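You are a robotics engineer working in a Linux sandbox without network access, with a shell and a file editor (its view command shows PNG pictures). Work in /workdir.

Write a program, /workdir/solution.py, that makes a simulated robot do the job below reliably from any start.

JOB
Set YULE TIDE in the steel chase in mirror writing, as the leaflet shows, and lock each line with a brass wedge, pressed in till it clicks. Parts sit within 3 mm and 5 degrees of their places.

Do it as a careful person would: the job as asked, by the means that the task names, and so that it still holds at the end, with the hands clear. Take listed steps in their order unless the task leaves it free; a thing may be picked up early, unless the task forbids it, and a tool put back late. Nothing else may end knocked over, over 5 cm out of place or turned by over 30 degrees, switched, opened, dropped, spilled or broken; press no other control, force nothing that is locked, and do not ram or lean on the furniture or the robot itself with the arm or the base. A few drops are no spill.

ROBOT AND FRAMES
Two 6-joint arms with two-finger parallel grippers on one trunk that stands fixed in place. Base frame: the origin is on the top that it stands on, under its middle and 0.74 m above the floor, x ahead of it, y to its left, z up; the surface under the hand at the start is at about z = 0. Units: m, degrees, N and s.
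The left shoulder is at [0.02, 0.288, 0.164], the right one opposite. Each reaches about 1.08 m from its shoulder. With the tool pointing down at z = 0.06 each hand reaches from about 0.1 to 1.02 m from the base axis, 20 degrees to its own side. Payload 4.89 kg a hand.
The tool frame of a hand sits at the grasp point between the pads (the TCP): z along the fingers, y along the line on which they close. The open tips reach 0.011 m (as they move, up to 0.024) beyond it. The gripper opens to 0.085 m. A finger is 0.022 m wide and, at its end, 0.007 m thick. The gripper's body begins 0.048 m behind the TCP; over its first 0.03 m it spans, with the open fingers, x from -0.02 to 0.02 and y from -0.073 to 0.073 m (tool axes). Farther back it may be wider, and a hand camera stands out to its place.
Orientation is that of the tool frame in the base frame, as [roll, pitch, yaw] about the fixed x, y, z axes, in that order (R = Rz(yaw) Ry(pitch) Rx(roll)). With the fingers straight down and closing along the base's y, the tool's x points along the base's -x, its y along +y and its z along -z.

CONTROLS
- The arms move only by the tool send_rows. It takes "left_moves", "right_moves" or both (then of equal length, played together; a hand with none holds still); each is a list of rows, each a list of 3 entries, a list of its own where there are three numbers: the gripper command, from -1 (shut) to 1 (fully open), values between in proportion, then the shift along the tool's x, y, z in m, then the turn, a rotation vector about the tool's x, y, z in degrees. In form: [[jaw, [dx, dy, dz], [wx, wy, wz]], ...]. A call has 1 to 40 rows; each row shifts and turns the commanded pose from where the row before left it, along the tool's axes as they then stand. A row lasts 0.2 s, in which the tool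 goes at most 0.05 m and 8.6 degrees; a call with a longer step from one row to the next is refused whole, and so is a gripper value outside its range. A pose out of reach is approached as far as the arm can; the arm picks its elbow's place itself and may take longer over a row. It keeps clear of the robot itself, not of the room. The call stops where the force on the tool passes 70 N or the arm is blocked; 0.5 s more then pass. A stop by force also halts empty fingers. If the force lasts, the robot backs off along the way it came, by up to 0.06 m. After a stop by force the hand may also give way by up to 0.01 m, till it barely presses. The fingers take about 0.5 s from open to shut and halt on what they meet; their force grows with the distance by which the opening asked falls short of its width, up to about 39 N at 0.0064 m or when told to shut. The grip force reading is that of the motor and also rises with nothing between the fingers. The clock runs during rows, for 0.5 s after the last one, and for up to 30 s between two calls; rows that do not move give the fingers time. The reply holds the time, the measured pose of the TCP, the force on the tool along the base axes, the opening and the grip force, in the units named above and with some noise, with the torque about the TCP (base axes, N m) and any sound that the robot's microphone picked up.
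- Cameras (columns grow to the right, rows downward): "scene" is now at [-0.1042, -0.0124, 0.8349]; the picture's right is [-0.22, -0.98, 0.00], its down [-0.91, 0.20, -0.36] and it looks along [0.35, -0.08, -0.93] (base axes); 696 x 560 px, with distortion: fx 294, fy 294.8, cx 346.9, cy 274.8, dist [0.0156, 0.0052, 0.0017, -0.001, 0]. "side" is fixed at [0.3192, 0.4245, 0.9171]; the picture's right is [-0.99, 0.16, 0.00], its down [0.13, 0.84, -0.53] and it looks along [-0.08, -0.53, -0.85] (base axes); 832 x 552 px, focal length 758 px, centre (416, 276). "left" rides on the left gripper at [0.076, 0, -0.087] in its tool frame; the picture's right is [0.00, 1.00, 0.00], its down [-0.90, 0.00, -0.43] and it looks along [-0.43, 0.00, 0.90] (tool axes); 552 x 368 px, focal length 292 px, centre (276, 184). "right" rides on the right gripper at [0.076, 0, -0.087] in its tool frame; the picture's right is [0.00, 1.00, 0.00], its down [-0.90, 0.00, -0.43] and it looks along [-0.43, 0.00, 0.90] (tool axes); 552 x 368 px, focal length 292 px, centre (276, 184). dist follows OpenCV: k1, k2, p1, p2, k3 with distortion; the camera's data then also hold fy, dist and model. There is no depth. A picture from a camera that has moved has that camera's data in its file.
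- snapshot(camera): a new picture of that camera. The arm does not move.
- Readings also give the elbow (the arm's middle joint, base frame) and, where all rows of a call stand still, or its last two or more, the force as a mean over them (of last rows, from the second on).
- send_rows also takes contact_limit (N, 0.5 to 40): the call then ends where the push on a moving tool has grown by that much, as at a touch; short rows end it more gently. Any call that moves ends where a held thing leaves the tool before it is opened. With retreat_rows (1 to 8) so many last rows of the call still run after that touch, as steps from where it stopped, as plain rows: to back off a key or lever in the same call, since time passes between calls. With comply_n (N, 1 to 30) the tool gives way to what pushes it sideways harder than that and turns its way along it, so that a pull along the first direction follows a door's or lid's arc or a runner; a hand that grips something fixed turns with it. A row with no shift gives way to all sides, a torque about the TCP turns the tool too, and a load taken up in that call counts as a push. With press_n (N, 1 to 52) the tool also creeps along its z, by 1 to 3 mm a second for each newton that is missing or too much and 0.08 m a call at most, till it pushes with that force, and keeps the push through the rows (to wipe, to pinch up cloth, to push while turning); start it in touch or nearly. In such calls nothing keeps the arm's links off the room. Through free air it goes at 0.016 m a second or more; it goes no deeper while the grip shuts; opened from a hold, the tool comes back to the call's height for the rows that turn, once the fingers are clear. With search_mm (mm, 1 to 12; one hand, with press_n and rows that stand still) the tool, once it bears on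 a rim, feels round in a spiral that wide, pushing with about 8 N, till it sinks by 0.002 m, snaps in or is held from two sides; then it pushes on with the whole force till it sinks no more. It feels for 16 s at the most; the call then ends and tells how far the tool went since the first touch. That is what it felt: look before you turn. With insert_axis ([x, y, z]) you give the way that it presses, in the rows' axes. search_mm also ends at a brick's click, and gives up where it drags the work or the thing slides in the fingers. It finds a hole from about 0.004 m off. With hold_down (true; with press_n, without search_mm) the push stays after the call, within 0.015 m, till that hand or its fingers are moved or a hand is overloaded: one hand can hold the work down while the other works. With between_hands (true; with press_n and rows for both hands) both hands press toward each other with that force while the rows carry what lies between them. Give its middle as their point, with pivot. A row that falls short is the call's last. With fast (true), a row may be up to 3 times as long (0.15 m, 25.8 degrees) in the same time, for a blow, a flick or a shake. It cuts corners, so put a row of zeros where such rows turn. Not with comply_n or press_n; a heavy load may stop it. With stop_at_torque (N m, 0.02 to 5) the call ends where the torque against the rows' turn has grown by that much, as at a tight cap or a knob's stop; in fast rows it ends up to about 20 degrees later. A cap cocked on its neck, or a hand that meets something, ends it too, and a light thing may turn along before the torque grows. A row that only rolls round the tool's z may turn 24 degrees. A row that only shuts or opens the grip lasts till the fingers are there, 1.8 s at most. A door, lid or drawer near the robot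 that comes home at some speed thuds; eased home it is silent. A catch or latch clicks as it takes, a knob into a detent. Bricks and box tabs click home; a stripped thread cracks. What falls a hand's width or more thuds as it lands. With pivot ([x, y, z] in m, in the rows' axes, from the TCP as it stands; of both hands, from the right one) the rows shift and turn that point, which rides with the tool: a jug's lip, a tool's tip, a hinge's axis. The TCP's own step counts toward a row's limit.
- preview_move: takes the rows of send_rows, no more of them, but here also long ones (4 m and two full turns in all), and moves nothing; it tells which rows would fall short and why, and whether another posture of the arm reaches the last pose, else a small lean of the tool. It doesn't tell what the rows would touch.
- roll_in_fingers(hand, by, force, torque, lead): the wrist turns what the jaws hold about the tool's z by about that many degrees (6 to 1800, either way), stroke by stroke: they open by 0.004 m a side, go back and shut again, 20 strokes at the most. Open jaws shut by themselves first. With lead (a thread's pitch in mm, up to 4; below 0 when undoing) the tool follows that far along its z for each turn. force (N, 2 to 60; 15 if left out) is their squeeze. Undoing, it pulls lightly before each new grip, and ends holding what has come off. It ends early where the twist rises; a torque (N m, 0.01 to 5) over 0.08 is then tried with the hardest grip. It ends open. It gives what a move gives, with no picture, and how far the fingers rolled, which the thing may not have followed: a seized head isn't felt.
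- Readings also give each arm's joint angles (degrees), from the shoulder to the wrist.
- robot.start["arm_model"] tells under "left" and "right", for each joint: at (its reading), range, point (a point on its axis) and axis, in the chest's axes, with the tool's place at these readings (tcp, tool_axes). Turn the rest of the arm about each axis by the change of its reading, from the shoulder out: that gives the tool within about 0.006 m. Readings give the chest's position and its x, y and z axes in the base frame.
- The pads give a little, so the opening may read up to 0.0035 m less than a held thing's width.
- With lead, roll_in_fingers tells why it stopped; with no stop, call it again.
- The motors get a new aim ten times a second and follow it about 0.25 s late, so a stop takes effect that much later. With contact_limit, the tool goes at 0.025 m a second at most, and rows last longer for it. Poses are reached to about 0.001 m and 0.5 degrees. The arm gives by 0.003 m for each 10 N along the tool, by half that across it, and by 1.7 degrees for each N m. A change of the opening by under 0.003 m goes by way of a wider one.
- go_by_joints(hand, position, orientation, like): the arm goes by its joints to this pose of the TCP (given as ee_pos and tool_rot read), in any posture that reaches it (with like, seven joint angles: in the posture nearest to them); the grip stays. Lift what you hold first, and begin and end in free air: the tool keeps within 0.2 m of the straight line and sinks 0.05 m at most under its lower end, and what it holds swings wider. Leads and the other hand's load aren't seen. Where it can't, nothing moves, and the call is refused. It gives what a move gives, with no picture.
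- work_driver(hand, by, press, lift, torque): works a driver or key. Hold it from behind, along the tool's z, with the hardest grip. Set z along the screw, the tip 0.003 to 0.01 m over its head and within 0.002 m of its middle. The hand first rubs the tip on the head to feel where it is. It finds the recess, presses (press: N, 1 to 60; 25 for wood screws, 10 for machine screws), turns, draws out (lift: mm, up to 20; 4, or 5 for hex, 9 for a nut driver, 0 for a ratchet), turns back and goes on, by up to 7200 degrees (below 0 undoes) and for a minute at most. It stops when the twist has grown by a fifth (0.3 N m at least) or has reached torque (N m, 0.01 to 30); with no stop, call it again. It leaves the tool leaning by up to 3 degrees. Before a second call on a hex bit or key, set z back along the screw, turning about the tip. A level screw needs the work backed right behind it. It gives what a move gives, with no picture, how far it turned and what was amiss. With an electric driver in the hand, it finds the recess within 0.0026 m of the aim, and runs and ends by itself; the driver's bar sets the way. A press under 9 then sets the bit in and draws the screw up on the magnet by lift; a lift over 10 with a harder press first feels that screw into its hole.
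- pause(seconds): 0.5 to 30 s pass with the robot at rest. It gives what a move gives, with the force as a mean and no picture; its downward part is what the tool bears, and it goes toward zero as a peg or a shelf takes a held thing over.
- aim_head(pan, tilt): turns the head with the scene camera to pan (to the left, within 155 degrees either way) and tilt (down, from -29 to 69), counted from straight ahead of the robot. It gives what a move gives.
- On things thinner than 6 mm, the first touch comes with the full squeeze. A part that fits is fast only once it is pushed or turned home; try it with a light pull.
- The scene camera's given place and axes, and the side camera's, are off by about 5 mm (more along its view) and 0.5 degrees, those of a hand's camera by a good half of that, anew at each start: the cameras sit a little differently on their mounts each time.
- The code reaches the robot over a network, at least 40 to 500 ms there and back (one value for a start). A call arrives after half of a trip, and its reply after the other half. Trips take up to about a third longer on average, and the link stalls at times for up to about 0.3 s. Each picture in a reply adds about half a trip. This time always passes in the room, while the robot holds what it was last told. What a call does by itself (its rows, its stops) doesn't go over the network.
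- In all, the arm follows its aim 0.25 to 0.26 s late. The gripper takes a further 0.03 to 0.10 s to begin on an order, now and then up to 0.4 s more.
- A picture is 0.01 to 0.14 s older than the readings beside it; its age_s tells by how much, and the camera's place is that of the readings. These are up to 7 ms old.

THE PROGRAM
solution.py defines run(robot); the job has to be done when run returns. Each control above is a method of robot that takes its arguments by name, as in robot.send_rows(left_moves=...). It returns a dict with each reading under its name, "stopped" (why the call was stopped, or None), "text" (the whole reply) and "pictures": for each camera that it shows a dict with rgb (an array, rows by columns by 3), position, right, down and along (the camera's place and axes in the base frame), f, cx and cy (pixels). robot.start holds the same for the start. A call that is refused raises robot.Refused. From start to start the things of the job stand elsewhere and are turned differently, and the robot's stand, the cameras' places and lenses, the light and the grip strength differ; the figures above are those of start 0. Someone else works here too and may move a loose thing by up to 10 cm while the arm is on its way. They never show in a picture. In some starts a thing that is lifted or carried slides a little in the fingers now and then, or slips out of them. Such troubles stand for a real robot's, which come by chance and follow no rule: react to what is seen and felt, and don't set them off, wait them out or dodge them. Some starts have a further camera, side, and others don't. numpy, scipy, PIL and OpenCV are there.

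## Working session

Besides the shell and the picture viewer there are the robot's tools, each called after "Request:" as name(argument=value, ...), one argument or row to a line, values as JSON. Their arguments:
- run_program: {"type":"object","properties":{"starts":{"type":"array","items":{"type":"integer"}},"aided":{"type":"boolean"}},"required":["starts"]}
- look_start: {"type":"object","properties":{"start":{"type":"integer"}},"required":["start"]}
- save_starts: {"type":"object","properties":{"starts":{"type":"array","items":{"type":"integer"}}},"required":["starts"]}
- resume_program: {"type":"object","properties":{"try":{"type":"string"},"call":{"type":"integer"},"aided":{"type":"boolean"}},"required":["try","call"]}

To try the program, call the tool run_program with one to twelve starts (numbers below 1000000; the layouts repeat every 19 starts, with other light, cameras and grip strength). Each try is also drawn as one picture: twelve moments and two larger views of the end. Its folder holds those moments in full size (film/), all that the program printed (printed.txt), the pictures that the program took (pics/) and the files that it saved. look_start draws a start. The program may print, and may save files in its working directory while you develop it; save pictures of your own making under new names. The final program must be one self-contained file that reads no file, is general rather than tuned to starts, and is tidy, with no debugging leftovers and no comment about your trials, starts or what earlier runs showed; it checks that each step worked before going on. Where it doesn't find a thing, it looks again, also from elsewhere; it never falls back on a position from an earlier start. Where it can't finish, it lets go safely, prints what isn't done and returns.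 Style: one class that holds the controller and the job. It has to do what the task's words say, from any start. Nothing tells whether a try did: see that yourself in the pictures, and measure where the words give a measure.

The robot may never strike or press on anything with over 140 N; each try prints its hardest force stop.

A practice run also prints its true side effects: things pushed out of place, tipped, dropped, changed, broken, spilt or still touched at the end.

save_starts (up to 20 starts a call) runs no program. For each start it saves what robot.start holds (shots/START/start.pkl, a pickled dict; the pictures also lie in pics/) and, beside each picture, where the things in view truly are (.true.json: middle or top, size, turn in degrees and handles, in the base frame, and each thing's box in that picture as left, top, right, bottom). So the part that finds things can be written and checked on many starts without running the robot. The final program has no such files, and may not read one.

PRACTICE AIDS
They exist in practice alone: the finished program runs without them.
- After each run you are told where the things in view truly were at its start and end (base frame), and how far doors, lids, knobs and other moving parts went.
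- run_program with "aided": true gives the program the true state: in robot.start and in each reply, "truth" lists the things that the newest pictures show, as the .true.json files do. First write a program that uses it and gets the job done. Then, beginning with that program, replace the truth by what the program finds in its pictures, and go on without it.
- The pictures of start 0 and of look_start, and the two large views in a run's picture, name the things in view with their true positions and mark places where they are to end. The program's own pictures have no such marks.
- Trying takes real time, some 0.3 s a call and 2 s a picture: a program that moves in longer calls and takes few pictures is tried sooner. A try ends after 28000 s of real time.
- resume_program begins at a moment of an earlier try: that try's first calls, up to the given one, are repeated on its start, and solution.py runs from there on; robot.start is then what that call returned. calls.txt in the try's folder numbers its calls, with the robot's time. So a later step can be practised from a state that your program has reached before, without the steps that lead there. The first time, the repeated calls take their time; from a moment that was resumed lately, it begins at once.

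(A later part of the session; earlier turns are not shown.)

```bash
cd /workdir/dev; cat parts/3*.py parts/4*.py
```

```text
# ---------------------------------------------------------------- the shapes of the things

MAT_TOP, CHASE_FLOOR, CHASE_TOP = 0.009, 0.012, 0.022
WEDGE = "wedge"
# Each line as it is set, from the chase's right end to its left: the middle of its pocket
# (toward the red triangle), half the pocket's length and the parts.
LINES = [(0.034, 0.0657, ("Y", "U", "L", "E", WEDGE)),
         (-0.034, 0.0607, ("T", "I", "D", "E", WEDGE))]
# Each block's width, then the outline of its mirrored letter and of any hole in it, in mm.
LETTERS = {
    "Y": (32, "12.6 17 5 17 -2.2 3 -9.8 17 -12.6 17 -3.6 -2 -3.6 -17 3.6 -17 3.6 -2"),
    "U": (31, "12.5 17 5 17 5 -6.5 2.4 -10.8 -1.6 -12.8 -5.6 -12 -9.6 -7.5 -9.8 17 -12.5 17 "
              "-12.5 -6.5 -8.5 -14 -2.5 -17 3 -17 8.5 -14 12.5 -6.5"),
    "L": (24, "8.7 17 1.3 17 1.3 -14.2 -8.7 -14.2 -8.7 -17 8.7 -17"),
    "E": (27, "10.2 17 -10.2 17 -10.2 14.2 2.8 14.2 2.8 6.9 -6.2 6.9 -6.2 4.1 2.8 4.1 "
              "2.8 -14.2 -10.2 -14.2 -10.2 -17 10.2 -17"),
    "T": (30, "11.7 17 -11.7 17 -11.7 14.2 -3.7 14.2 -3.7 -17 3.7 -17 3.7 14.2 11.7 14.2"),
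    "I": (14, "3.7 17 -3.7 17 -3.7 -17 3.7 -17"),
    "D": (34, "14 17 3.5 17 -6.5 13.5 -11.5 9 -14 3.3 -14 -3.3 -11.5 -9 -6.5 -13.5 3.5 -17 14 -17",
          "6.5 14.2 6.5 -14.2 0 -13.3 -7 -9.5 -11.2 -2.5 -11.2 2.5 -7 9.5 0 13.3"),
    "V": (35, "14.2 17 6.8 17 -2.2 -7 -11.6 17 -14.2 17 -2 -17 3.9 -17"),
    "F": (26, "9.5 17 -9.5 17 -9.5 14.2 2.1 14.2 2.1 6.9 -6.2 6.9 -6.2 4.1 2.1 4.1 2.1 -17 9.5 -17"),
    "P": (28, "11 17 -0.2 17 -5.2 15.3 -9.2 12.4 -11.2 7.7 -9.2 1.7 3.6 -4.9 3.6 -17 11 -17",
          "3.6 14.2 3.6 -0.5 0 0.3 -6.4 3.4 -8.4 7.6 -6.8 10.7 -2.4 13.5"),
}


def rectangle(left, right, low, high):
    return np.array([(left, low), (right, low), (right, high), (left, high)], float)


def prism(outline, bottom, top, weights, spacing=3.5, pose=np.eye(4)):
    """Samples along the edges of an upright prism (mm, its outline running anticlockwise).
    Each row holds a point, the stretch of edge that it stands for, the normals of the faces to
    the left and right of that, and the weights of the evidence that counts there."""
    corners = np.column_stack([outline, 0 * outline[:, 0]])
    sides = np.roll(corners, -1, 0) - corners
    walls = unit(np.cross(sides, Z))
    edges = []
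    for corner, side, wall, before in zip(corners, sides, walls, np.roll(walls, 1, 0)):
        edges += [(corner + top * Z, side, Z, wall), (corner + bottom * Z, side, wall, -Z)]
        if top - bottom > 5:
            edges.append((corner + bottom * Z, (top - bottom) * Z, before, wall))
    rows = []
    for start, side, left, right in edges:
        count = int(np.ceil(norm(side) / spacing))
        for share in (np.arange(count) + 0.5) / count:
            vectors = np.array([(start + share * side) / 1000, side / count / 1000, left, right])
            rows.append(np.r_[(vectors @ pose[:3, :3].T).ravel(), weights])
    return np.array(rows, np.float32)


def make_shapes():
    """Each thing's half size, its body's top, the colour that marks it and its edges, about its
    middle (the chase: about the table under it). x runs along a line of type, y up the letters."""
    plain, marked, both = (1, 0.5, 0), (0, 0, 1), (0.6, 0.5, 0.6)   # outline, crease, colour
    shapes = {}
    for letter, (width, *outlines) in LETTERS.items():
        edges = [prism(rectangle(-width / 2, width / 2, -21, 21), -11.5, 8.5, plain, 6)]
        edges += [prism(np.array(outline.split(), float).reshape(-1, 2), 8.5, 11.5, marked, 6)
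                  for outline in outlines]
        shapes[letter] = SimpleNamespace(half=np.array([width / 2000, 0.021, 0.0115]), top=0.0085,
                                         colour="ink", edges=np.vstack(edges))
    profile = np.array([(5, -9.5), (8, -2.5), (8, 9.3), (-8, 9.3), (-8, -2.5), (-5, -9.5)])
    shapes[WEDGE] = SimpleNamespace(half=np.array([0.008, 0.0208, 0.0095]), top=0.0095, colour="brass",
                                    edges=prism(profile, -20.65, 20.65, both, 5, turn(X, 90)))
    top, floor = CHASE_TOP * 1000, CHASE_FLOOR * 1000
    edges = [prism(rectangle(-88, 88, -72, 72), MAT_TOP * 1000, top, plain, 12),
             prism(np.array([(-14, 58), (14, 58), (0, 70)]), top, top, marked, 6)]
    for middle, half, _ in LINES:
        pocket = rectangle(-half, half, middle - 0.0213, middle + 0.0213) * 1000
        edges.append(prism(pocket[::-1], floor, top, plain, 8))
    shapes["chase"] = SimpleNamespace(half=np.array([0.088, 0.072, CHASE_TOP]), colour="red",
                                      edges=np.vstack(edges))
    return shapes


def make_slots(middle, half, names):
    """Where the parts of a line belong in the chase."""
    slots, right = [], half
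    for name in names:
        width, _, height = SHAPES[name].half
        x = width - half if name == WEDGE else right - width
        slots.append(SimpleNamespace(name=name, pose=shift([x, middle, CHASE_FLOOR + height]), filled=False))
        right -= 2 * width
    return slots


def make_part(name, pose):
    """A part that is known to be what its name says."""
    return SimpleNamespace(name=name, pose=pose, odds={name: 1})


def likenesses(name):
    """The turns that leave the thing looking the same."""
    return turn(Z, [0, 180] if name in ("I", WEDGE) else [0])


def corners_of(name):
    """The corners of the box about a thing, and the middles of its edges and faces."""
    return grid(*[[-1, 0, 1]] * 3) * SHAPES[name].half


def depth_below(name, pose):
    """How far the thing reaches below its middle."""
    return np.abs(pose[..., 2, :3]) @ SHAPES[name].half


SHAPES = make_shapes()
UPRIGHT = [np.eye(4)]
FALLEN = [turn(Y, 90), turn(Y, -90), turn(Y, 180), turn(X, 90), turn(X, -90)]


# ---------------------------------------------------------------- pictures

MAT_COLOUR = np.array([65, 100, 83], np.float32)
LYING_FLAT = (0.004, 0.004, 0, 0, 0, 8)
LYING_ANYHOW = (0.004, 0.004, 0.003, 8, 8, 8)
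WIDE_SEARCH = (6, 5, 4, 3, 2, 2, 1.5, 1.5, 1.5)


def blur(image, sigma):
    return cv2.GaussianBlur(image, (0, 0), sigma)


def ramp(values, low, high):
    return np.clip((values - low) / (high - low), 0, 1)


def white_balance(rgb):
    """Gains that give the green mat its usual colour, or None if too little of it shows."""
    pixels, gains = blur(rgb, 2)[::3, ::3].reshape(-1, 3), np.ones(3, np.float32)
    for _ in range(3):
        red, green, blue = (pixels * gains).T
        mat = pixels[(green > 1.15 * red) & (green > 1.03 * blue) & (green > 40)]
        if len(mat) < 1500:
            return None
        gains = MAT_COLOUR / np.median(mat, 0).astype(np.float32)
    return gains


def project(view, points):
    """Pixels and depths of points."""
    local = place(inv(view.camera), points) @ view.lens.T
    return local[:, :2] / np.maximum(local[:, 2:], 1e-3), local[:, 2]


def make_view(picture, hand, mount, gains, balls):
    """A picture with its camera, and with what the balls hide marked as blind."""
    view = SimpleNamespace(
        rgb=picture["rgb"], hand=hand, gains=gains, clear=np.ones(picture["rgb"].shape[:2], np.uint8),
        camera=frame(picture["right"], picture["down"], picture["along"], picture["position"]) @ mount,
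        lens=np.array([[picture["f"], 0, picture["cx"] - 0.5],
                       [0, picture["f"], picture["cy"] - 0.5], [0, 0, 1]]))
    pixels, depths = project(view, balls[:, :3])
    for pixel, depth, ball in zip(pixels, depths, balls):
        if depth > 1.2 * ball[3] + 0.01 and np.abs(pixel).max() < 2000:
            slant = norm(ball[:3] - view.camera[:3, 3]) / depth
            size = picture["f"] * ball[3] / depth * min(slant, 1.3)
            cv2.circle(view.clear, tuple(int(p) for p in pixel), int(size) + 5, 0, -1)
    return view


def without(view, parts):
    """The view with these parts blanked out."""
    clear = view.clear.copy()
    for part in parts:
        pixels, depths = project(view, place(part.pose, 1.1 * corners_of(part.name)))
        if depths.min() > 0.02:
            cv2.fillConvexPoly(clear, cv2.convexHull(pixels.astype(np.int32)), 0)
    return SimpleNamespace(**{**vars(view), "clear": clear})


def colours(rgb, gains):
    """How much each pixel looks like the things that are looked for, and the picture with the
    mat's ruling taken out."""
    rgb = rgb.astype(np.float32)
    glare = ramp(np.minimum(rgb[..., 0], rgb[..., 1]), 244, 252)
    rgb = rgb * gains
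    unruled = cv2.morphologyEx(rgb, cv2.MORPH_OPEN, np.ones((7, 7)))
    on_mat = (ramp(unruled[..., 1] / (unruled[..., 0] + 1), 1.06, 1.2)
              * ramp(unruled[..., 1] / (unruled[..., 2] + 1), 0.98, 1.05)
              * ramp(rgb[..., 1] / (rgb[..., 0] + 1), 0.98, 1.08))
    rgb = rgb + on_mat[..., None] * (0.8 * MAT_COLOUR - rgb)
    red, green, blue = np.moveaxis(rgb + 8, -1, 0)
    pink, yellow = np.log(red / green), np.log(green / blue)
    return SimpleNamespace(
        picture=np.dstack([np.log(green + 15), 1.5 * pink, 1.5 * yellow]), vivid=np.hypot(pink, yellow),
        ink=(blue - red) / 80, red=ramp(red / green, 1.2, 1.8),
        brass=np.maximum(np.clip(yellow, 0.25, 0.9), 0.9 * glare), mat=on_mat,
        ground=(on_mat > 0.3) | ((blur(yellow, 1) > 0.17) & (red < 1.5 * green)))


def slopes(image):
    return cv2.Scharr(image, -1, 1, 0) / 32, cv2.Scharr(image, -1, 0, 1) / 32


def patches(views, centre, radius, pitch=0.0007, most=None, floor=-1):
    """Squares of the best views, all of one scale and looking straight at centre. Edges that lie
    below floor are taken to be hidden in them."""
    size, found = 2 * int(radius / pitch), []
    for view in views:
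        ray = centre - view.camera[:3, 3]
        camera = turn(swing(view.camera[:3, 2], ray)) @ view.camera
        camera[:3, 3] = view.camera[:3, 3]
        focal = norm(ray) / pitch
        lens = np.array([[focal, 0, size / 2], [0, focal, size / 2], [0, 0, 1]])
        warp = lens @ camera[:3, :3].T @ view.camera[:3, :3] @ inv(view.lens)
        clear = cv2.warpPerspective(view.clear, warp, (size, size), flags=cv2.INTER_NEAREST)
        share = clear[size // 4:-size // 4, size // 4:-size // 4].mean()
        if ray @ view.camera[:3, 2] > 0 and share > 0.2:
            found.append(SimpleNamespace(
                view=view, camera=camera, focal=focal, pitch=pitch, warp=warp, floor=floor, maps={},
                clear=clear.astype(np.float32), worth=(share * camera[2, 2]) ** 2 / focal))
    found = sorted(found, key=lambda patch: -patch.worth)[:most]
    for patch in found:
        rgb = cv2.warpPerspective(patch.view.rgb, patch.warp, (size, size), flags=cv2.INTER_CUBIC,
                                  borderMode=cv2.BORDER_REPLICATE)
        patch.colours = colours(rgb, patch.view.gains)
    return found


def edge_maps(patch, colour, spread=0):
    """Per pixel: the way across any edge (its angle doubled), and the way in which the colour
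    grows; both are about 1 long on a clear edge."""
    if (colour, spread) not in patch.maps:
        gx, gy = slopes(blur(patch.colours.picture, 0.8))
        energy = (gx ** 2 + gy ** 2).sum(-1)
        scale = np.sqrt(energy * (2 * blur(energy, 3) + 0.012 ** 2)) + 0.004 ** 2
        cx, cy = slopes(blur(getattr(patch.colours, colour), 0.8))
        norm = np.sqrt(2 * blur(cx ** 2 + cy ** 2, 3) + 0.04 ** 2)
        maps = np.dstack([(gx ** 2 - gy ** 2).sum(-1) / scale, 2 * (gx * gy).sum(-1) / scale,
                          cx / norm, cy / norm]).astype(np.float32) * patch.clear[..., None]
        patch.maps[colour, spread] = blur(maps, spread) if spread else maps
    return patch.maps[colour, spread]


def outlines(name, poses, patch):
    """The edge samples that the patch would show of the thing at each pose: whose they are,
    their pixels and normals there, what counts as evidence, and how they move with the pose."""
    shape = SHAPES[name]
    points, stretches, lefts, rights, weights = np.split(shape.edges, 5, axis=1)
    local = (inv(patch.camera) @ poses).astype(np.float32)
    eye = inv(local)[:, :3, 3]
    left, right = (np.float32(eye @ faces.T > dot(points, faces)) for faces in (lefts, rights))
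    plain = np.where(left == right, left * weights[:, 1], weights[:, 0])
    signed = (left - right) * weights[:, 2] * ((eye[:, 2:] > 0) | (shape.colour != "ink"))
    above = poses[:, 2, :3] @ points.T + poses[:, 2, 3:] > patch.floor
    owner, sample = np.nonzero((plain + np.abs(signed)) * above)
    plain, signed = plain[owner, sample], signed[owner, sample]
    arms, along = ((v @ local[:, :3, :3].swapaxes(1, 2))[owner, sample] for v in (points, stretches))
    spots = arms + local[owner, :3, 3]
    rays = spots[:, :2] / spots[:, 2:]
    dx, dy = (along[:, :2] - rays * along[:, 2:]).T
    length = np.hypot(dx, dy) + 1e-9
    nx, ny = dy / length, -dx / length
    pixels = (rays * patch.focal + len(patch.clear) / 2).astype(np.float32)
    normals = np.column_stack([nx, ny])
    pull = np.column_stack([normals, -dot(normals, rays)]) * patch.focal / spots[:, 2:]
    worth = plain + np.abs(signed)
    signs = np.column_stack([plain * (nx * nx - ny * ny), plain * 2 * nx * ny, signed * nx, signed * ny])
    return SimpleNamespace(
        owner=owner, pixels=pixels, normals=normals, signs=(signs / worth[:, None]).astype(np.float32),
        length=length * worth * cv2.remap(patch.clear, pixels[None], None, cv2.INTER_NEAREST)[0],
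        pull=pull @ patch.camera[:3, :3].T, arms=arms @ patch.camera[:3, :3].T)


def response(edges, maps, offsets):
    """How well the maps bear out each edge sample, at each of these offsets in pixels."""
    u, v = (edges.pixels[:, i, None] + offsets[..., i].astype(np.float32) for i in (0, 1))
    values = cv2.remap(maps, u, v, cv2.INTER_LINEAR)
    return sum(values[..., i] * edges.signs[:, i, None] for i in range(4))


def scan(name, poses, shifts, seen, most):
    """The likeliest of these poses, each moved by the best of the shifts."""
    merits = np.zeros((len(poses), len(shifts)))
    for patch in seen:
        edges = outlines(name, poses, patch)
        offsets = shifts @ patch.camera[:3, :2] / patch.pitch
        found = response(edges, edge_maps(patch, SHAPES[name].colour, 2.5), offsets)
        merits += ((edges.owner == np.arange(len(poses))[:, None]) * edges.length) @ (found - 0.06)
    best = np.argsort(-merits.max(1))[:most]
    return shift(shifts[merits.argmax(1)[best]]) @ poses[best], merits.max(1)[best]


def nudge(poses, steps):
    """The poses shifted and turned (m, degrees) about their own origins."""
    moved = turn(steps[..., 3:]) @ poses
    moved[..., :3, 3] = poses[..., :3, 3] + steps[..., :3]
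    return moved


def refine(name, starts, seen, doubt, windows=(4, 3, 3, 2, 2, 1.5, 1.5)):
    """Draws the thing's edges onto those in the patches, from each start; gives the best fit.
    doubt tells how far it may shift and turn: six widths, or six such steps as rows."""
    freedom = np.diag(doubt) if np.ndim(doubt) == 1 else doubt
    moves, poses = np.zeros((len(starts), 6)), starts
    for window in windows:
        reach = np.linspace(-2, 2, 2 * int(1.5 * window) + 3) * window
        stiffness, force = np.tile(np.eye(6), (len(starts), 1, 1)), -moves
        found, shown = np.zeros((2, len(starts)))
        for patch in seen:
            edges = outlines(name, poses, patch)
            strength = response(edges, edge_maps(patch, SHAPES[name].colour),
                                reach[:, None] * edges.normals[:, None])
            peaks = np.maximum(strength, 0) ** 3 * np.exp(-0.5 * (reach / window) ** 2)
            miss = peaks @ reach / (peaks.sum(1) + 1e-6)
            levers = np.hstack([edges.pull, np.radians(np.cross(edges.arms, edges.pull))]) @ freedom.T
            owned = (edges.owner == np.arange(len(starts))[:, None]) * edges.length
            weighted = (owned * np.sqrt(peaks.max(1)) / (0.002 * window ** 2))[:, None] * levers.T
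            stiffness, force = stiffness + weighted @ levers, force + weighted @ miss
            found, shown = found + owned @ strength[:, len(reach) // 2], shown + owned.sum(1)
        moves = moves + np.linalg.solve(stiffness, force[..., None])[..., 0]
        poses = nudge(starts, moves @ freedom)
    best = np.argmax(found - 0.3 * shown)
    return SimpleNamespace(name=name, pose=poses[best], merit=found[best] - 0.3 * shown[best],
                           quality=found[best] / (shown[best] + 0.03), shown=shown[best])


def ground_point(view, pixels, height):
    """Where the rays through pixels pass this height."""
    rays = np.column_stack([pixels, np.ones(len(pixels))]) @ inv(view.lens).T @ view.camera[:3, :3].T
    return view.camera[:3, 3] + rays * (height - view.camera[2, 3]) / rays[:, 2:]


def square(reach, step):
    """Level shifts up to reach either way."""
    steps = np.arange(-round(reach / step), round(reach / step) + 1) * step
    return grid(steps, steps, [0])


def find_chase(views):
    """Tries each small red mark as the chase's triangle."""
    fits = []
    for view in views:
        red = colours(view.rgb, view.gains).red * view.clear > 0.5
        _, _, boxes, middles = cv2.connectedComponentsWithStats(red.astype(np.uint8))
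        for mark in ground_point(view, middles[(boxes[:, 4] > 25) & (boxes[:, 4] < 600)], CHASE_TOP):
            seen = patches([view], mark, 0.18, 0.0015)
            poses = shift(mark * [1, 1, 0]) @ turn(Z, np.arange(0, 360, 4)) @ shift(-0.062 * Y)
            starts = scan("chase", poses, square(0.003, 0.003), seen, 2)[0]
            fits.append(refine("chase", starts, seen, (0.005, 0.005, 0, 0, 0, 3)))
    return max((fit for fit in fits if fit.quality > 0.65), key=lambda fit: fit.merit, default=None)


def calibrate(views, chase):
    """The chase's pose and each camera's true place on its mount, from views of the chase."""
    corners = grid([-0.07, 0.07], [-0.06, 0.06], [CHASE_TOP])
    sightings = []
    for view in views:
        seen = patches([view], chase[:3, 3], 0.13, 0.0009)
        fit = refine("chase", chase[None], seen, (0.005,) * 3 + (0.5,) * 3, WIDE_SEARCH)
        if fit.quality > 0.7 and fit.shown > 0.9:
            sightings.append((view, project(view, place(fit.pose, corners))[0]))

    def unpack(x):
        mounts = {hand: shift(y[:3] / 1000) @ turn(y[3:]) for hand, y in zip(SIDE, x[3:].reshape(2, 6))}
        return chase @ shift([x[0] / 1000, x[1] / 1000, 0]) @ turn(Z, x[2]), mounts

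    def errors(x):
        pose, mounts = unpack(x)
        misses = [project(SimpleNamespace(camera=view.camera @ mounts[view.hand], lens=view.lens),
                          place(pose, corners))[0] - pixels for view, pixels in sightings]
        return np.r_[np.ravel(misses) / 0.3, x[3:] / np.tile([3, 3, 3, 0.3, 0.3, 0.3], 2)]

    return unpack(least_squares(errors, np.zeros(15), loss="soft_l1").x)
```

```bash
cd /workdir/dev; cat parts/5*.py; echo ------; cat parts_014/50_room.py
```

```text
# ---------------------------------------------------------------- the room

CELL = 0.003
MAP_X, MAP_Y = np.arange(-0.09, 0.87, CELL), np.arange(-0.78, 0.78, CELL)
MAP_POINTS = grid(MAP_X, MAP_Y, [0]).reshape(len(MAP_X), len(MAP_Y), 3)
LEVELS = np.arange(0.045, 0.275, 0.015, dtype=np.float32)
# Before the room is mapped, the arms stay over the highest level and close to the robot.
UNKNOWN_ROOM = SimpleNamespace(spans=np.zeros(MAP_POINTS.shape[:2] + LEVELS.shape, np.float32),
                               low=np.array([-1, -0.52]), high=np.array([0.62, 0.52]))


def disc(radius):
    return cv2.getStructuringElement(cv2.MORPH_ELLIPSE, (2 * radius + 1,) * 2)


def without_specks(mask, least):
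    _, labels, boxes, _ = cv2.connectedComponentsWithStats(mask.astype(np.uint8))
    return mask & (boxes[:, 4] > least)[labels]


def on_map(view, image, height):
    """An image of the view as it falls on the map at this height."""
    plane = np.array([[0, CELL, MAP_X[0]], [CELL, 0, MAP_Y[0]], [0, 0, height], [0, 0, 1]])
    warp = view.lens @ inv(view.camera)[:3] @ plane
    ahead = np.add.outer(np.arange(len(MAP_X)) * warp[2, 1], np.arange(len(MAP_Y)) * warp[2, 0])
    return (ahead > 0.03 - warp[2, 2]) * cv2.warpPerspective(
        image.astype(np.float32), warp, ahead.shape[::-1], flags=cv2.INTER_LINEAR | cv2.WARP_INVERSE_MAP)


def slant(view):
    """How far from straight down the view sees each spot of the map, as a tangent."""
    return norm(MAP_POINTS[..., :2] - view.camera[:2, 3], axis=-1) / view.camera[2, 3]


def expanse(mask, view):
    """The large, unbroken stretches of a mask."""
    mask = cv2.morphologyEx(mask.astype(np.uint8), cv2.MORPH_CLOSE, disc(1))
    return without_specks(cv2.morphologyEx(mask, cv2.MORPH_OPEN, disc(2)) * view.clear > 0, 5000)


def map_room(views, chase):
    """The mat, how far the ground was seen to go before any wall, and how far each spot is from
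    what may reach each level. Space is empty if the ground shows through it, or else something
    vivid in one view and something dull in another."""
    no_dull, no_vivid = np.zeros((2,) + LEVELS.shape + MAP_POINTS.shape[:2], bool)
    bare, green = np.zeros((2,) + MAP_POINTS.shape[:2])
    for view in views:
        seen = colours(view.rgb, view.gains)
        ground = expanse(seen.ground, view)
        vivid, dull = (expanse(mask & ~seen.ground, view) for mask in (seen.vivid > 0.26, seen.vivid < 0.18))
        for level, height in enumerate(LEVELS):
            no_dull[level] |= on_map(view, ground | vivid, height) > 0.9
            no_vivid[level] |= on_map(view, ground | dull, height) > 0.9
        bare += (on_map(view, ground, 0) > 0.9) & (slant(view) < 0.7)
        green += on_map(view, (seen.mat - 0.3) * view.clear, MAT_TOP)
    free = no_dull & no_vivid
    free[-1] = True
    taken = ((bare == 0) | ~free[0]) & (box_distance(MAP_POINTS, chase, SHAPES["chase"].half) > 0.015)
    taken = without_specks(cv2.morphologyEx(taken.astype(np.uint8), cv2.MORPH_OPEN, disc(1)) > 0, 300)
    taken = cv2.morphologyEx(taken.astype(np.uint8), cv2.MORPH_CLOSE, np.ones((15, 15)))
    x, y = MAP_POINTS[..., 0], np.abs(MAP_POINTS[..., 1])
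    robot = (np.hypot(x - RIGHT_BASE[0], y + RIGHT_BASE[1]) < 0.16) | (np.hypot(x, y) < 0.1) | (x < 0.07)
    heights = taken * ~robot * LEVELS[1:][free[1:].argmax(0)]
    ground = MAP_POINTS[without_specks(bare > 0, 2000), :2]
    (x, y), size, angle = cv2.minAreaRect(MAP_POINTS[without_specks(green > 0, 2000), :2].astype(np.float32))
    return SimpleNamespace(
        spans=CELL * np.dstack([cv2.distanceTransform(np.uint8(heights < level), cv2.DIST_L2, 5)
                                for level in LEVELS]),
        low=np.minimum(UNKNOWN_ROOM.low, ground.min(0) + 0.04),
        high=np.maximum(UNKNOWN_ROOM.high, ground.max(0) - 0.04),
        mat=SimpleNamespace(pose=shift([x, y, 0]) @ turn(Z, angle), half=np.r_[np.add(size, CELL) / 2, MAT_TOP]))


def room_distance(room, points):
    """Distance of points from the large things on the table."""
    cells = np.rint((points[..., :2] - MAP_POINTS[0, 0, :2]) / CELL).astype(int)
    cells = np.clip(cells, 0, np.subtract(MAP_POINTS.shape[:2], 1))
    over = np.maximum(points[..., 2:3].astype(np.float32) - LEVELS, 0)
    return np.sqrt((room.spans[cells[..., 0], cells[..., 1]] ** 2 + over ** 2).min(-1))


def wall_distance(room, points):
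    return np.minimum(points[..., :2] - room.low, room.high - points[..., :2]).min(-1)


def supports(spot, mat, chase):
    """How a thing may lie at a spot, as (slope, level, doubt): flat on the table, the mat or the
    chase, askew across the edge of either, or half in a pocket."""
    found, edges = [], []
    for pose, half, level in ((mat.pose, mat.half, 0.007), (chase, SHAPES["chase"].half, 0.017)):
        edge, *beside = box_distance(spot + 1e-4 * np.array([0 * X, X, Y]), pose, half + Z)
        edges.append(edge)
        if -0.015 < edge < 0.038:
            found.append((turn(unit(np.cross(Z, [*(beside - edge), 0])), 20), level, LYING_ANYHOW))
    levels = {0: edges[0] > -0.003, MAT_TOP: edges[0] < 0.012 and edges[1] > -0.003,
              CHASE_TOP: edges[1] < 0.012, CHASE_FLOOR: edges[1] < -0.015}
    found += [(np.eye(4), level, LYING_FLAT) for level, possible in levels.items() if possible]
    if edges[1] < -0.005:
        found += [(turn(chase[:3, :3] @ axis, 18), 0.021, LYING_ANYHOW) for axis in (X, -X, Y, -Y)]
    return found


def recognise(spot, seen, supports, names, attitudes):
    """Fits of these things, lying in these attitudes near a spot."""
    trials, fits = [], []
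    for name, attitude, (slope, level, doubt) in product(names, attitudes, supports):
        middle = shift([*spot[:2], level + depth_below(name, attitude)])
        poses = middle @ slope @ turn(Z, np.arange(0, 360, 12)) @ attitude
        starts, merits = scan(name, poses, square(0.018, 0.0036), seen[:2], 4)
        trials.append((merits[0], name, starts, doubt))
    for _, name, starts, doubt in sorted(trials, key=lambda trial: -trial[0])[:10]:
        fits.append(refine(name, starts, seen, doubt))
        fits[-1].merit *= (1 if doubt is LYING_FLAT else 0.9) * (1 if tilt_of(starts[0]) < 135 else 0.85)
    return fits


def best_of(fits):
    """The best fit, with the odds of each name against its own."""
    fits = sorted(fits, key=lambda fit: fit.merit)
    fits[-1].odds = {fit.name: fit.merit / max(fits[-1].merit, 1e-6) for fit in fits}
    return fits[-1]


def overlap(part, other):
    return box_distance(part.pose[:3, 3], other.pose, SHAPES[other.name].half) < 0.005


def find_parts(views, room, chase, wanted):
    """The blocks and wedges that show in the views; wanted ones may have fallen over."""
    corners, sites, missing = room.corners.copy(), [], list(wanted)
    while (smooth := blur(corners, 3.5)).max() > 0.7 and len(sites) < 45:
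        spot = MAP_POINTS[np.unravel_index(smooth.argmax(), smooth.shape)] + 0.02 * Z
        site = spot, patches(views, spot, 0.055, most=4), supports(spot, room.mat, chase)
        fits = recognise(*site, [*LETTERS, WEDGE], UPRIGHT)
        fit = best_of(fits)
        firm = fit.quality > 0.62 and fit.name != WEDGE
        sites.append((None if firm else site, fits))
        corners[norm(MAP_POINTS[..., :2] - spot[:2], axis=-1) < 0.015] = 0
        if fit.quality > 0.45:
            corners[box_distance(MAP_POINTS + fit.pose[2, 3] * Z, fit.pose, SHAPES[fit.name].half) < 0.012] = 0
        if firm and fit.name in missing:
            missing.remove(fit.name)
    found = [best_of(fits + (recognise(*site, sorted(set(missing)), FALLEN) if site else []))
             for site, fits in sites]
    parts = []
    for fit in sorted(found, key=lambda fit: -fit.merit):
        if fit.quality > 0.45 and not any(overlap(fit, part) for part in parts):
            parts.append(fit)
    return parts


# ---------------------------------------------------------------- grasps

HOVER = 0.07
MOST_LEAN = 62
# How a part may be laid down, each with the number of grasps that it then takes to set it.
RESTS = list(zip((1, 2, 2, 3, 3, 3), UPRIGHT + FALLEN))


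def lean_of(tools):
    return 180 - tilt_of(tools)


def gripping_balls(width, opening):
    """Balls that fill the hand as it shuts from opening to width, with room to spare at the back."""
    balls = np.vstack([hand_balls(opening), finger_balls(width), finger_balls(width) * [1, -1, 1, 1]])
    balls[:, 3] += 0.05 * np.maximum(-balls[:, 2], 0)
    return balls


def backed_off(tools):
    """Poses from which the fingers come down on a part without brushing it."""
    across = tools[..., :3, 1]
    return shift(HOVER * unit(Z - across * across[..., 2:])) @ tools


def setting_grasps(name):
    """The tool poses, in the part's frame, with which it can be set: across its length, clear of
    the chase's rim and of the block to its right."""
    shape = SHAPES[name]
    tcp = [min(0, shape.half[0] - 0.013), 0, shape.top - 0.0075 + tip_reach(2 * shape.half[1])]
    return shift(tcp) @ pointing_down([0, 180])


def shifting_grasps(name, axis):
    """Tool poses, in the part's frame, that shut along this axis of it, and the share of a full
    hold that the pads get there."""
    shape, closing, other = SHAPES[name], np.eye(3)[axis], np.eye(3)[axis - 1]
    pitch, roll, aside, deep = grid(np.arange(0, 360, 10), [0, 180], np.arange(-2, 3) * 0.004,
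                                    np.arange(-3, 3) * 0.003).T
    tips = (frame(np.cross(closing, other), closing, other) @ turn(Y, pitch) @ turn(Z, roll)
            @ shift(np.column_stack([aside, 0 * aside, deep])))
    pad = place(tips, grid(np.linspace(-0.009, 0.009, 7), [0], -np.arange(0.001, 0.024, 0.002)))
    touching = (np.abs(pad) < shape.half).all(-1) & (pad[..., 2] < shape.top)
    return tips @ shift(-tip_reach(2 * shape.half[axis]) * Z), np.minimum(touching.sum(1) / 36, 1)


def resting_costs(name, grasps, balls):
    """What it costs to lay the part down from each grasp, in the best attitude that this allows."""
    costs = []
    for steps, attitude in RESTS:
        tools = shift(depth_below(name, attitude) * Z) @ attitude @ grasps
        gaps = (tools[:, 2, :3] @ balls[:, :3].T + tools[:, 2, 3:] - balls[:, 3]).min(1)
        possible = (gaps > 0.002) & (lean_of(tools) < MOST_LEAN)
        costs.append(np.where(possible, 10 * steps + (lean_of(tools) / 60) ** 2, np.inf))
    return np.min(costs, 0)


def tightness(gaps, ample):
    """A cost that grows as a gap gets narrower than ample."""
    return np.where(gaps > 0, 2 * np.maximum(1 - gaps / ample, 0), np.inf)
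------


# ---------------------------------------------------------------- the room

CELL = 0.003
MAP_X, MAP_Y = np.arange(-0.09, 0.87, CELL), np.arange(-0.78, 0.78, CELL)
MAP_POINTS = grid(MAP_X, MAP_Y, [0]).reshape(len(MAP_X), len(MAP_Y), 3)
LEVELS = np.arange(0.045, 0.275, 0.015, dtype=np.float32)
# Before the room is mapped, the arms stay over the highest level and close to the robot.
UNKNOWN_ROOM = SimpleNamespace(spans=np.zeros(MAP_POINTS.shape[:2] + LEVELS.shape, np.float32),
                               low=np.array([-1, -0.52]), high=np.array([0.62, 0.52]))


def disc(radius):
    return cv2.getStructuringElement(cv2.MORPH_ELLIPSE, (2 * radius + 1,) * 2)


def without_specks(mask, least):
    _, labels, boxes, _ = cv2.connectedComponentsWithStats(mask.astype(np.uint8))
    return mask & (boxes[:, 4] > least)[labels]


def on_map(view, image, height):
    """An image of the view as it falls on the map at this height."""
    plane = np.array([[0, CELL, MAP_X[0]], [CELL, 0, MAP_Y[0]], [0, 0, height], [0, 0, 1]])
    warp = view.lens @ inv(view.camera)[:3] @ plane
    ahead = np.add.outer(np.arange(len(MAP_X)) * warp[2, 1], np.arange(len(MAP_Y)) * warp[2, 0])
    return (ahead > 0.03 - warp[2, 2]) * cv2.warpPerspective(
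        image.astype(np.float32), warp, ahead.shape[::-1], flags=cv2.INTER_LINEAR | cv2.WARP_INVERSE_MAP)


def map_room(views, chase):
    """The mat; how far each spot is from what may reach each level (all space counts as taken
    unless the table or the mat shows through it); how far the ground was seen to go before any
    wall; and how much each spot looks like a small thing with corners."""
    free = np.zeros(LEVELS.shape + MAP_POINTS.shape[:2], bool)
    bare, green, corners, weight = np.zeros((4,) + free.shape[1:])
    for view in views:
        seen, eye = colours(view.rgb, view.gains), view.camera[:3, 3]
        ground = cv2.morphologyEx(seen.ground.astype(np.uint8), cv2.MORPH_CLOSE, disc(1))
        ground = without_specks(cv2.morphologyEx(ground, cv2.MORPH_OPEN, disc(2)) * view.clear > 0, 5000)
        for level, height in zip(free, LEVELS):
            level |= on_map(view, ground, height) > 0.9
        slant = norm(MAP_POINTS[..., :2] - eye[:2], axis=-1) / eye[2]
        bare += (on_map(view, ground, 0) > 0.9) & (slant < 0.7)
        green += on_map(view, (seen.mat - 0.3) * view.clear, MAT_TOP)
        near_ground = cv2.morphologyEx(ground.astype(np.uint8), cv2.MORPH_CLOSE, disc(9)) * view.clear
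        gx, gy = slopes(blur(seen.picture, 0.7))
        scale = cv2.erode(near_ground, disc(2)) / ((gx ** 2 + gy ** 2).sum(-1) + 0.03 ** 2)
        width = 0.007 * view.lens[0, 0] / eye[2]
        xx, xy, yy = (blur(g.sum(-1) * scale, width) for g in (gx * gx, gx * gy, gy * gy))
        trust = cv2.erode(near_ground, disc(3), borderValue=0) / eye[2] ** 2
        corners += on_map(view, (xx + yy - np.hypot(xx - yy, 2 * xy)) * width * trust, 0.022) * (slant < 1)
        weight += on_map(view, trust, 0.022) * (slant < 1)
    free[-1] = True
    beside_chase = box_distance(MAP_POINTS, chase, SHAPES["chase"].half)
    taken = without_specks((bare == 0) & (beside_chase > 0.015), 100)
    taken = cv2.morphologyEx(taken.astype(np.uint8), cv2.MORPH_CLOSE, np.ones((15, 15)))
    (x, y), size, angle = cv2.minAreaRect(MAP_POINTS[without_specks(green > 0, 2000), :2].astype(np.float32))
    mat = SimpleNamespace(pose=shift([x, y, 0]) @ turn(Z, angle), half=np.r_[np.add(size, CELL) / 2, MAT_TOP])
    x, y = MAP_POINTS[..., 0], np.abs(MAP_POINTS[..., 1])
    robot = (np.hypot(x - RIGHT_BASE[0], y + RIGHT_BASE[1]) < 0.13) | (np.hypot(x, y) < 0.1) | (x < 0.03)
    heights = taken * ~robot * LEVELS[free.argmax(0)]
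    ground = MAP_POINTS[without_specks(bare > 0, 2000), :2]
    return SimpleNamespace(
        spans=CELL * np.dstack([cv2.distanceTransform(np.uint8(heights < level), cv2.DIST_L2, 5)
                                for level in LEVELS]),
        low=np.minimum(UNKNOWN_ROOM.low, ground.min(0) + 0.04),
        high=np.maximum(UNKNOWN_ROOM.high, ground.max(0) - 0.04),
        mat=mat, corners=corners / (weight + 2) * (1 - taken) * (beside_chase > 0.002)
        * (box_distance(MAP_POINTS, mat.pose, mat.half) < 0.22))


def room_distance(room, points):
    """Distance of points from the large things on the table."""
    cells = np.rint((points[..., :2] - MAP_POINTS[0, 0, :2]) / CELL).astype(int)
    cells = np.clip(cells, 0, np.subtract(MAP_POINTS.shape[:2], 1))
    over = np.maximum(points[..., 2:3].astype(np.float32) - LEVELS, 0)
    return np.sqrt((room.spans[cells[..., 0], cells[..., 1]] ** 2 + over ** 2).min(-1))


def wall_distance(room, points):
    return np.minimum(points[..., :2] - room.low, room.high - points[..., :2]).min(-1)


def supports(spot, mat, chase):
    """How a thing may lie at a spot, as (slope, level, doubt): flat on the table, the mat or the
    chase, askew across the edge of either, or half in a pocket."""
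    found, edges = [], []
    for pose, half, level in ((mat.pose, mat.half, 0.007), (chase, SHAPES["chase"].half, 0.017)):
        edge, *beside = box_distance(spot + 1e-4 * np.array([0 * X, X, Y]), pose, half + Z)
        edges.append(edge)
        if -0.015 < edge < 0.038:
            found.append((turn(unit(np.cross(Z, [*(beside - edge), 0])), 20), level, LYING_ANYHOW))
    levels = {0: edges[0] > -0.003, MAT_TOP: edges[0] < 0.012 and edges[1] > -0.003,
              CHASE_TOP: edges[1] < 0.012, CHASE_FLOOR: edges[1] < -0.015}
    found += [(np.eye(4), level, LYING_FLAT) for level, possible in levels.items() if possible]
    if edges[1] < -0.005:
        found += [(turn(chase[:3, :3] @ axis, 18), 0.021, LYING_ANYHOW) for axis in (X, -X, Y, -Y)]
    return found


def recognise(spot, seen, supports, names, attitudes):
    """Fits of these things, lying in these attitudes near a spot."""
    trials, fits = [], []
    for name, attitude, (slope, level, doubt) in product(names, attitudes, supports):
        middle = shift([*spot[:2], level + depth_below(name, attitude)])
        poses = middle @ slope @ turn(Z, np.arange(0, 360, 12)) @ attitude
        starts, merits = scan(name, poses, square(0.018, 0.0036), seen[:2], 4)
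        trials.append((merits[0], name, starts, doubt))
    for _, name, starts, doubt in sorted(trials, key=lambda trial: -trial[0])[:10]:
        fits.append(refine(name, starts, seen, doubt))
        fits[-1].merit *= (1 if doubt is LYING_FLAT else 0.9) * (1 if tilt_of(starts[0]) < 135 else 0.85)
    return fits


def best_of(fits):
    """The best fit, with the odds of each name against its own."""
    fits = sorted(fits, key=lambda fit: fit.merit)
    fits[-1].odds = {fit.name: fit.merit / max(fits[-1].merit, 1e-6) for fit in fits}
    return fits[-1]


def overlap(part, other):
    return box_distance(part.pose[:3, 3], other.pose, SHAPES[other.name].half) < 0.005


def find_parts(views, room, chase, wanted):
    """The blocks and wedges that show in the views; wanted ones may have fallen over."""
    corners, sites, missing = room.corners.copy(), [], list(wanted)
    while (smooth := blur(corners, 3.5)).max() > 0.7 and len(sites) < 45:
        spot = MAP_POINTS[np.unravel_index(smooth.argmax(), smooth.shape)] + 0.02 * Z
        site = spot, patches(views, spot, 0.055, most=4), supports(spot, room.mat, chase)
        fits = recognise(*site, [*LETTERS, WEDGE], UPRIGHT)
        fit = best_of(fits)
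        firm = fit.quality > 0.62 and fit.name != WEDGE
        sites.append((None if firm else site, fits))
        corners[norm(MAP_POINTS[..., :2] - spot[:2], axis=-1) < 0.015] = 0
        if fit.quality > 0.45:
            corners[box_distance(MAP_POINTS + fit.pose[2, 3] * Z, fit.pose, SHAPES[fit.name].half) < 0.012] = 0
        if firm and fit.name in missing:
            missing.remove(fit.name)
    found = [best_of(fits + (recognise(*site, sorted(set(missing)), FALLEN) if site else []))
             for site, fits in sites]
    parts = []
    for fit in sorted(found, key=lambda fit: -fit.merit):
        if fit.quality > 0.45 and not any(overlap(fit, part) for part in parts):
            parts.append(fit)
    return parts
```

```bash
cd /workdir/dev; sed -n 1,300p parts/60_controller.py
```

```text
# ---------------------------------------------------------------- the controller and the job

PARK_HEIGHT = 0.31
# Places for the hand cameras, from the chase; y counts toward each hand's own side.
# Each row: where it is, the spot that it looks at, and the way that the hand faces.
HIGH_LOOKS = [((0.24, 0.14, 0.41), (0.24, 0.14, 0), 0), ((0.2, 0.42, 0.41), (0.2, 0.42, 0), 0)]
SLANT_LOOKS = [((0.33, 0.1, 0.39), (0.12, 0.1, 0), 180), ((0.33, 0.47, 0.37), (0.03, 0.38, 0), 195),
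               ((0.13, 0.54, 0.37), (0.13, 0.24, 0), -90), ((-0.02, 0.36, 0.37), (0.28, 0.42, 0), 10)]
LOW_LOOKS = [((x, y, 0.29), (x, y, 0), 0) for x, y in ((0.1, 0.26), (-0.11, 0.28), (-0.15, 0.09), (0.12, 0.09))]
CHASE_EYES = {-90: (0, 0, 0.21), 0: (-0.11, 0, 0.19), 90: (0, -0.1, 0.19)}


class Typesetter:
    """Drives the arms through the job, one at a time. A step that fails raises RuntimeError."""

    def __init__(self, robot):
        self.robot, self.reply = robot, robot.start
        self.hand = "left"
        self.aims = {hand: self.tool(hand) for hand in SIDE}
        self.parks = {}
        self.openings = dict.fromkeys(SIDE, OPEN)
        self.mounts = dict.fromkeys(SIDE, np.eye(4))
        self.gains = {hand: np.ones(3, np.float32) for hand in SIDE}
        self.room, self.chase, self.surveys = UNKNOWN_ROOM, None, 0
        self.slots = [slot for line in LINES for slot in make_slots(*line)]
        self.loose, self.shunned = [], []
        self.held, self.clicked = None, False

    # ------------------------------------------------------------ moving

    def tool(self, hand=None):
        hand = hand or self.hand
        pose = shift(self.reply[f"{hand}_ee_pos"])
        pose[:3, :3] = Rotation.from_euler("xyz", self.reply[f"{hand}_tool_rot"], degrees=True).as_matrix()
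        return pose

    def width(self, hand=None):
        return float(np.clip(self.reply[f"{hand or self.hand}_gripper_width"], 0, OPEN))

    def note(self, reply):
        """Takes in new readings, and notices a wedge's click and the loss of a held part."""
        self.reply = reply
        for sound in re.findall(r"\b(?:snap|click|pop)\b", " ".join(re.findall("heard:.*", reply["text"]))):
            self.clicked = sound != "pop"
        if self.held and self.width() < self.held.width - 0.005:
            name, self.held, self.loose = self.held.name, None, []
            raise RuntimeError(f"the {name} slipped out of the fingers")

    def rows(self, poses):
        steps = inv(np.concatenate([[self.aims[self.hand]], poses[:-1]])) @ poses
        jaw = 2 * self.openings[self.hand] / OPEN - 1
        return {f"{self.hand}_moves": [[jaw, step[:3, 3].tolist(), rotation_of(step).tolist()] for step in steps]}

    def send(self, poses, **options):
        """Moves the tool through the poses; False if the call was stopped."""
        for first in range(0, len(poses), 40):
            batch = poses[first:first + 40]
            self.reply = self.robot.send_rows(**self.rows(batch), **options)
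            miss = rotation_of(inv(batch[-1]) @ self.tool())
            self.aims[self.hand] = batch[-1] @ turn(miss, 0.25 if norm(miss) < 1.5 else 1)
            self.aims[self.hand][:3, 3] = self.tool()[:3, 3]
            self.note(self.reply)
            if self.reply["stopped"]:
                return False
        return True

    def stay(self, rows, **options):
        return self.send(np.array([self.aims[self.hand]] * rows), **options)

    def grip(self, opening):
        if opening != self.openings[self.hand]:
            self.openings[self.hand] = opening
            self.stay(1)

    def move(self, goal):
        return self.send(glide(self.aims[self.hand], goal))

    def feel(self, goal, step=0.002, limit=4):
        """Moves straight and slowly; False if the tool touched something on the way."""
        return self.send(glide(self.aims[self.hand], goal, step), contact_limit=limit)

    def creep(self, goal):
        """Feels its way to goal and takes out what error remains."""
        free = self.feel(goal, 0.005)
        for _ in range(3):
            if free and difference(self.tool(), goal)[0] > 0.0004:
                free = self.send(np.array([goal] * 3), contact_limit=4)
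        return free

    def rise(self, height):
        aim = self.aims[self.hand]
        if aim[2, 3] < height - 0.005:
            self.move(shift((height - aim[2, 3]) * Z) @ aim)

    # ------------------------------------------------------------ keeping clear

    def arm_margin(self, hand, tools):
        """By how much the arm is within its reach and off the robot, the walls and tall things."""
        rods, _, slack = arm_shape(hand, tools)
        base, shoulder, upper_arm, elbow, forearm, wrist, neck, _ = rods.values()
        other = (self.aims if hand == self.hand else self.parks)[OTHER[hand]]
        gripper = hand_balls(OPEN)
        gripper = place_balls(tools, np.vstack([gripper[:-5:3], gripper[-5:]]))
        joints, links = rod_balls([wrist, neck], 3), rod_balls([upper_arm, elbow, forearm], 6)
        whole = np.concatenate([gripper, joints, links], -2)
        knuckle = joints[..., :3, :3]
        return np.min([slack, rod_gap(gripper, [base, shoulder, upper_arm, forearm]) - 0.025,
                       rod_gap(whole, HEAD_POLE) - 0.005,
                       rod_gap(whole, arm_shape(OTHER[hand], other)[0].values()) - 0.03,
                       (wall_distance(self.room, whole) - whole[..., 3]).min(-1),
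                       (room_distance(self.room, joints) - joints[..., 3]).min(-1) - 0.015,
                       np.minimum(room_distance(self.room, knuckle), knuckle[..., 2] - 0.04).min(-1) - 0.085], axis=0)

    def reaching_cost(self, hand, tools):
        return (tightness(self.arm_margin(hand, tools), 0.02) + 0.7 * (hand != self.hand)
                + 5 * np.maximum(-SIDE[hand] * tools[..., 1, 3], 0))

    def headroom(self, tools):
        """How far the hand and its load are from large things and above all small ones."""
        balls = hand_balls(self.width())
        if self.held:
            load = place(self.held.pose, corners_of(self.held.name))
            balls = np.vstack([balls, np.column_stack([load, np.zeros(len(load))])])
        balls = place_balls(tools, balls)
        return (np.minimum(room_distance(self.room, balls), balls[..., 2] - 0.045) - balls[..., 3]).min(-1)

    def space_at(self, points, but=None):
        """Distance of points from everything that stands on the table and the mat."""
        things = self.loose + self.type_set() + [make_part("chase", self.chase)]
        return np.min([box_distance(points, thing.pose, SHAPES[thing.name].half) for thing in things if thing is not but]
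                      + [room_distance(self.room, points)], axis=0)

    def hand_gap(self, tools, balls, but=None):
        """The least gap between the hand and anything at all."""
        points, mat = place(tools, balls[:, :3]), self.room.mat
        ground = np.minimum(points[..., 2], box_distance(points, mat.pose, mat.half))
        return (np.minimum(ground, self.space_at(points, but)) - balls[:, 3]).min(-1)

    def routes(self, goal):
        """Ways to goal, each as straight legs: direct, over the top, and by the table's middle."""
        start = self.aims[self.hand]
        top = max(start[2, 3], goal[2, 3])
        heights = sorted({top, max(top, 0.16), max(top, 0.22), max(top, PARK_HEIGHT), max(top, 0.35)})
        for long_way in (False, True):
            yield [glide(start, goal, long_way=long_way)]
        for by_middle, height, long_way in product((False, True), heights, (False, True)):
            up, over = (shift((height - pose[2, 3]) * Z) @ pose for pose in (start, goal))
            across = [glide(up, over, long_way=long_way)]
            if by_middle:
                middle = across[0][len(across[0]) // 2]
                middle = turn(swing(middle[:3, 2], -Z)) @ middle
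                middle[:3, 3] = 0.36, middle[1, 3] / 2, height
                across = [glide(up, middle), glide(middle, over)]
            yield [glide(start, up), *across, glide(over, goal)]

    def is_clear(self, poses):
        """Whether a way is safe; it may be as tight as its ends are while it is close to them."""
        margins, gaps = self.arm_margin(self.hand, poses), self.headroom(poses)
        least = np.full(len(poses), 0.015)
        for end in (0, -1):
            close = norm(poses[:, :2, 3] - poses[end, :2, 3], axis=1) < 0.02
            least[close] = np.minimum(least[close], gaps[end] - 0.003)
        return (margins.min() > min(0, margins[0]) - 0.002 and (gaps >= least).all()
                and np.abs(np.diff(arm_shape(self.hand, poses)[1])).max() < 60)

    def travel(self, goal, *beyond):
        """Takes the hand to goal through free air; False if there is no way, or if the arm could
        not go on from there to the poses beyond."""
        clear = (legs for legs in self.routes(goal) if self.is_clear(np.concatenate([[self.aims[self.hand]], *legs])))
        for legs in islice(clear, 4):
            stride = 1 + sum(map(len, legs)) // 25
            outline = np.array([pose for leg in legs for pose in leg[::-stride][::-1]] + list(beyond))
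            if "every row is in reach" not in self.robot.preview_move(**self.rows(outline))["text"]:
                continue
            for leg in legs:
                metres, degrees = difference(leg[-1], self.aims[self.hand])
                if metres > 0.002 or degrees > 1:
                    if not self.send(leg) or difference(self.tool(), leg[-1])[0] > 0.015:
                        raise RuntimeError("the arm was stopped on its way")
            return True
        return False

    def park(self):
        """Takes the hand high up and as far to its own side as there is room."""
        self.grip(OPEN)
        for y in np.arange(0.45, 0.2, -0.03):
            pose = shift([0.42, SIDE[self.hand] * y, PARK_HEIGHT]) @ pointing_down(0)
            if self.arm_margin(self.hand, pose) > 0.005 and self.travel(pose):
                break
        self.parks[self.hand] = self.aims[self.hand]

    def use(self, hand):
        if hand != self.hand:
            self.park()
            self.hand = hand

    # ------------------------------------------------------------ looking

    def picture(self):
        self.note(self.robot.pause(seconds=0.5))
        hand, gains = self.hand, self.gains[self.hand]
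        picture = self.robot.snapshot(camera=hand)["pictures"][hand]
        if (gains == 1).all() and (balanced := white_balance(picture["rgb"])) is not None:
            gains[:] = balanced
        balls = robot_balls({h: self.tool(h) for h in SIDE}, {h: self.width(h) for h in SIDE}, hand)
        return make_view(picture, hand, self.mounts[hand], gains, balls)

    def look(self, target, eye, hands=SIDE, yaw=None):
        """A view of target from about eye, or None if no hand gets there."""
        options = grid(np.arange(-180, 180, 15), (-25, -10, 5, 20),
                       (-0.04, 0, 0.04, 0.08), (-0.04, 0, 0.04), (0, 0.04))
        cameras = pointing_down(options[:, 0], options[:, 1]) @ CAMERA
        cameras[:, :3, 3] = eye + options[:, 2:]
        right, down, ahead = place(inv(cameras), target[None])[:, 0].T
        off_centre = np.hypot(right / ahead / 2, down / ahead + 0.15)
        tools = cameras[off_centre < 0.22] @ inv(CAMERA)
        costs = (norm(options[:, 2:], axis=1) / 0.03 + 3 * off_centre)[off_centre < 0.22]
        costs += tightness(self.headroom(tools) - 0.012, 0.004)
        ways = []
        for hand in hands:
            wanted = self.aims[hand] if yaw is None else pointing_down(yaw, -25)
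            totals = costs + self.reaching_cost(hand, tools) + difference(wanted, tools)[1] / (45 if yaw is not None else 90)
            ways += [(totals[i], hand, tools[i]) for i in np.argsort(totals)[:4] if totals[i] < np.inf]
        for _, hand, tool in sorted(ways, key=lambda way: way[0]):
            self.use(hand)
            self.grip(OPEN)
            if self.travel(tool):
                return self.picture()
        return None

    def sweep(self, middle, looks):
        """Views from these places about middle, each hand on its own side."""
        views = []
        for hand, (eye, target, yaw) in product((self.hand, OTHER[self.hand]), looks):
            side = np.array([1, SIDE[hand], 1])
            views.append(self.look(middle + side * target, middle + side * eye, [hand], SIDE[hand] * yaw))
        return [view for view in views if view]

    def calibrate(self, views):
        """Finds how the cameras sit on their mounts, and corrects the views by that."""
        middle = self.chase[:3, 3]
        more = [self.look(middle, middle + eye, [hand], yaw)
                for hand, (yaw, eye) in product((self.hand, OTHER[self.hand]), CHASE_EYES.items())]
        views += [view for view in more if view]
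        self.chase, self.mounts = calibrate(views, self.chase)
        for view in views:
            view.camera = view.camera @ self.mounts[view.hand]

    def survey(self):
        """Looks over the whole table, from other places each time."""
        aside = turn(Z, 140 * self.surveys)[:3, 0] * (0.04 if self.surveys else 0)
        for x, y in product((0.28, 0.48), (0.12, 0.35)):
            views = self.sweep(aside, [((x, y, 0.41), (x, y, 0), 0)])
            if found := find_chase(views):
                break
        else:
            raise RuntimeError("the chase is not to be seen")
        if not self.surveys or difference(found.pose, self.chase)[0] > 0.004:
            self.chase = found.pose
        views += self.sweep(self.chase[:3, 3] + aside, HIGH_LOOKS)
        if not self.surveys:
            self.room = map_room(views, self.chase)
        views += self.sweep(self.chase[:3, 3] + aside, SLANT_LOOKS + LOW_LOOKS)
        if not self.surveys:
            self.calibrate(views)
        self.surveys += 1
        self.room = map_room(views, self.chase)
        self.loose = find_parts(views, self.room, self.chase, self.wanted())

    def wanted(self):
        return [slot.name for slot in self.slots if not slot.filled]

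    def next_slot(self):
        return next(slot for slot in self.slots if not slot.filled)

    def type_set(self):
        return [make_part(slot.name, self.chase @ slot.pose) for slot in self.slots if slot.filled]

    def identify(self, spot, views):
        """The best fit at a spot, and whether it is beyond doubt."""
        in_chase = box_distance(spot * [1, 1, 0], self.chase, SHAPES["chase"].half) < -0.015
        site = (spot, patches(views, spot, 0.05, floor=CHASE_TOP if in_chase else -1),
                supports(spot, self.room.mat, self.chase))
        fits = recognise(*site, [*LETTERS, WEDGE], UPRIGHT)
        if best_of(fits).quality < 0.72 or best_of(fits).name == WEDGE:
            fits += recognise(*site, sorted(set(self.wanted())), FALLEN)
        best = best_of(fits)
        rivals = [fit for fit in fits if fit.name != best.name or fit.pose[:3, 2] @ best.pose[:3, 2] < 0.7]
        return best, best.quality > 0.62 and all(fit.merit < 0.94 * best.merit for fit in rivals)

    def inspect(self, guess):
        """What lies where a part was last seen, by views from close by; None if nothing does."""
        spot, length = guess.pose[:3, 3], unit(guess.pose[:3, 1] * [1, 1, 0] + 1e-6 * X)
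        eyes = [spot + 0.17 * Z]
        for side in (length, np.cross(Z, length)):
            eyes += sorted((spot + 0.11 * way + 0.135 * Z for way in (side, -side)),
                           key=lambda eye: norm(eye - 0.3 * X))
        views, part = [], None
```

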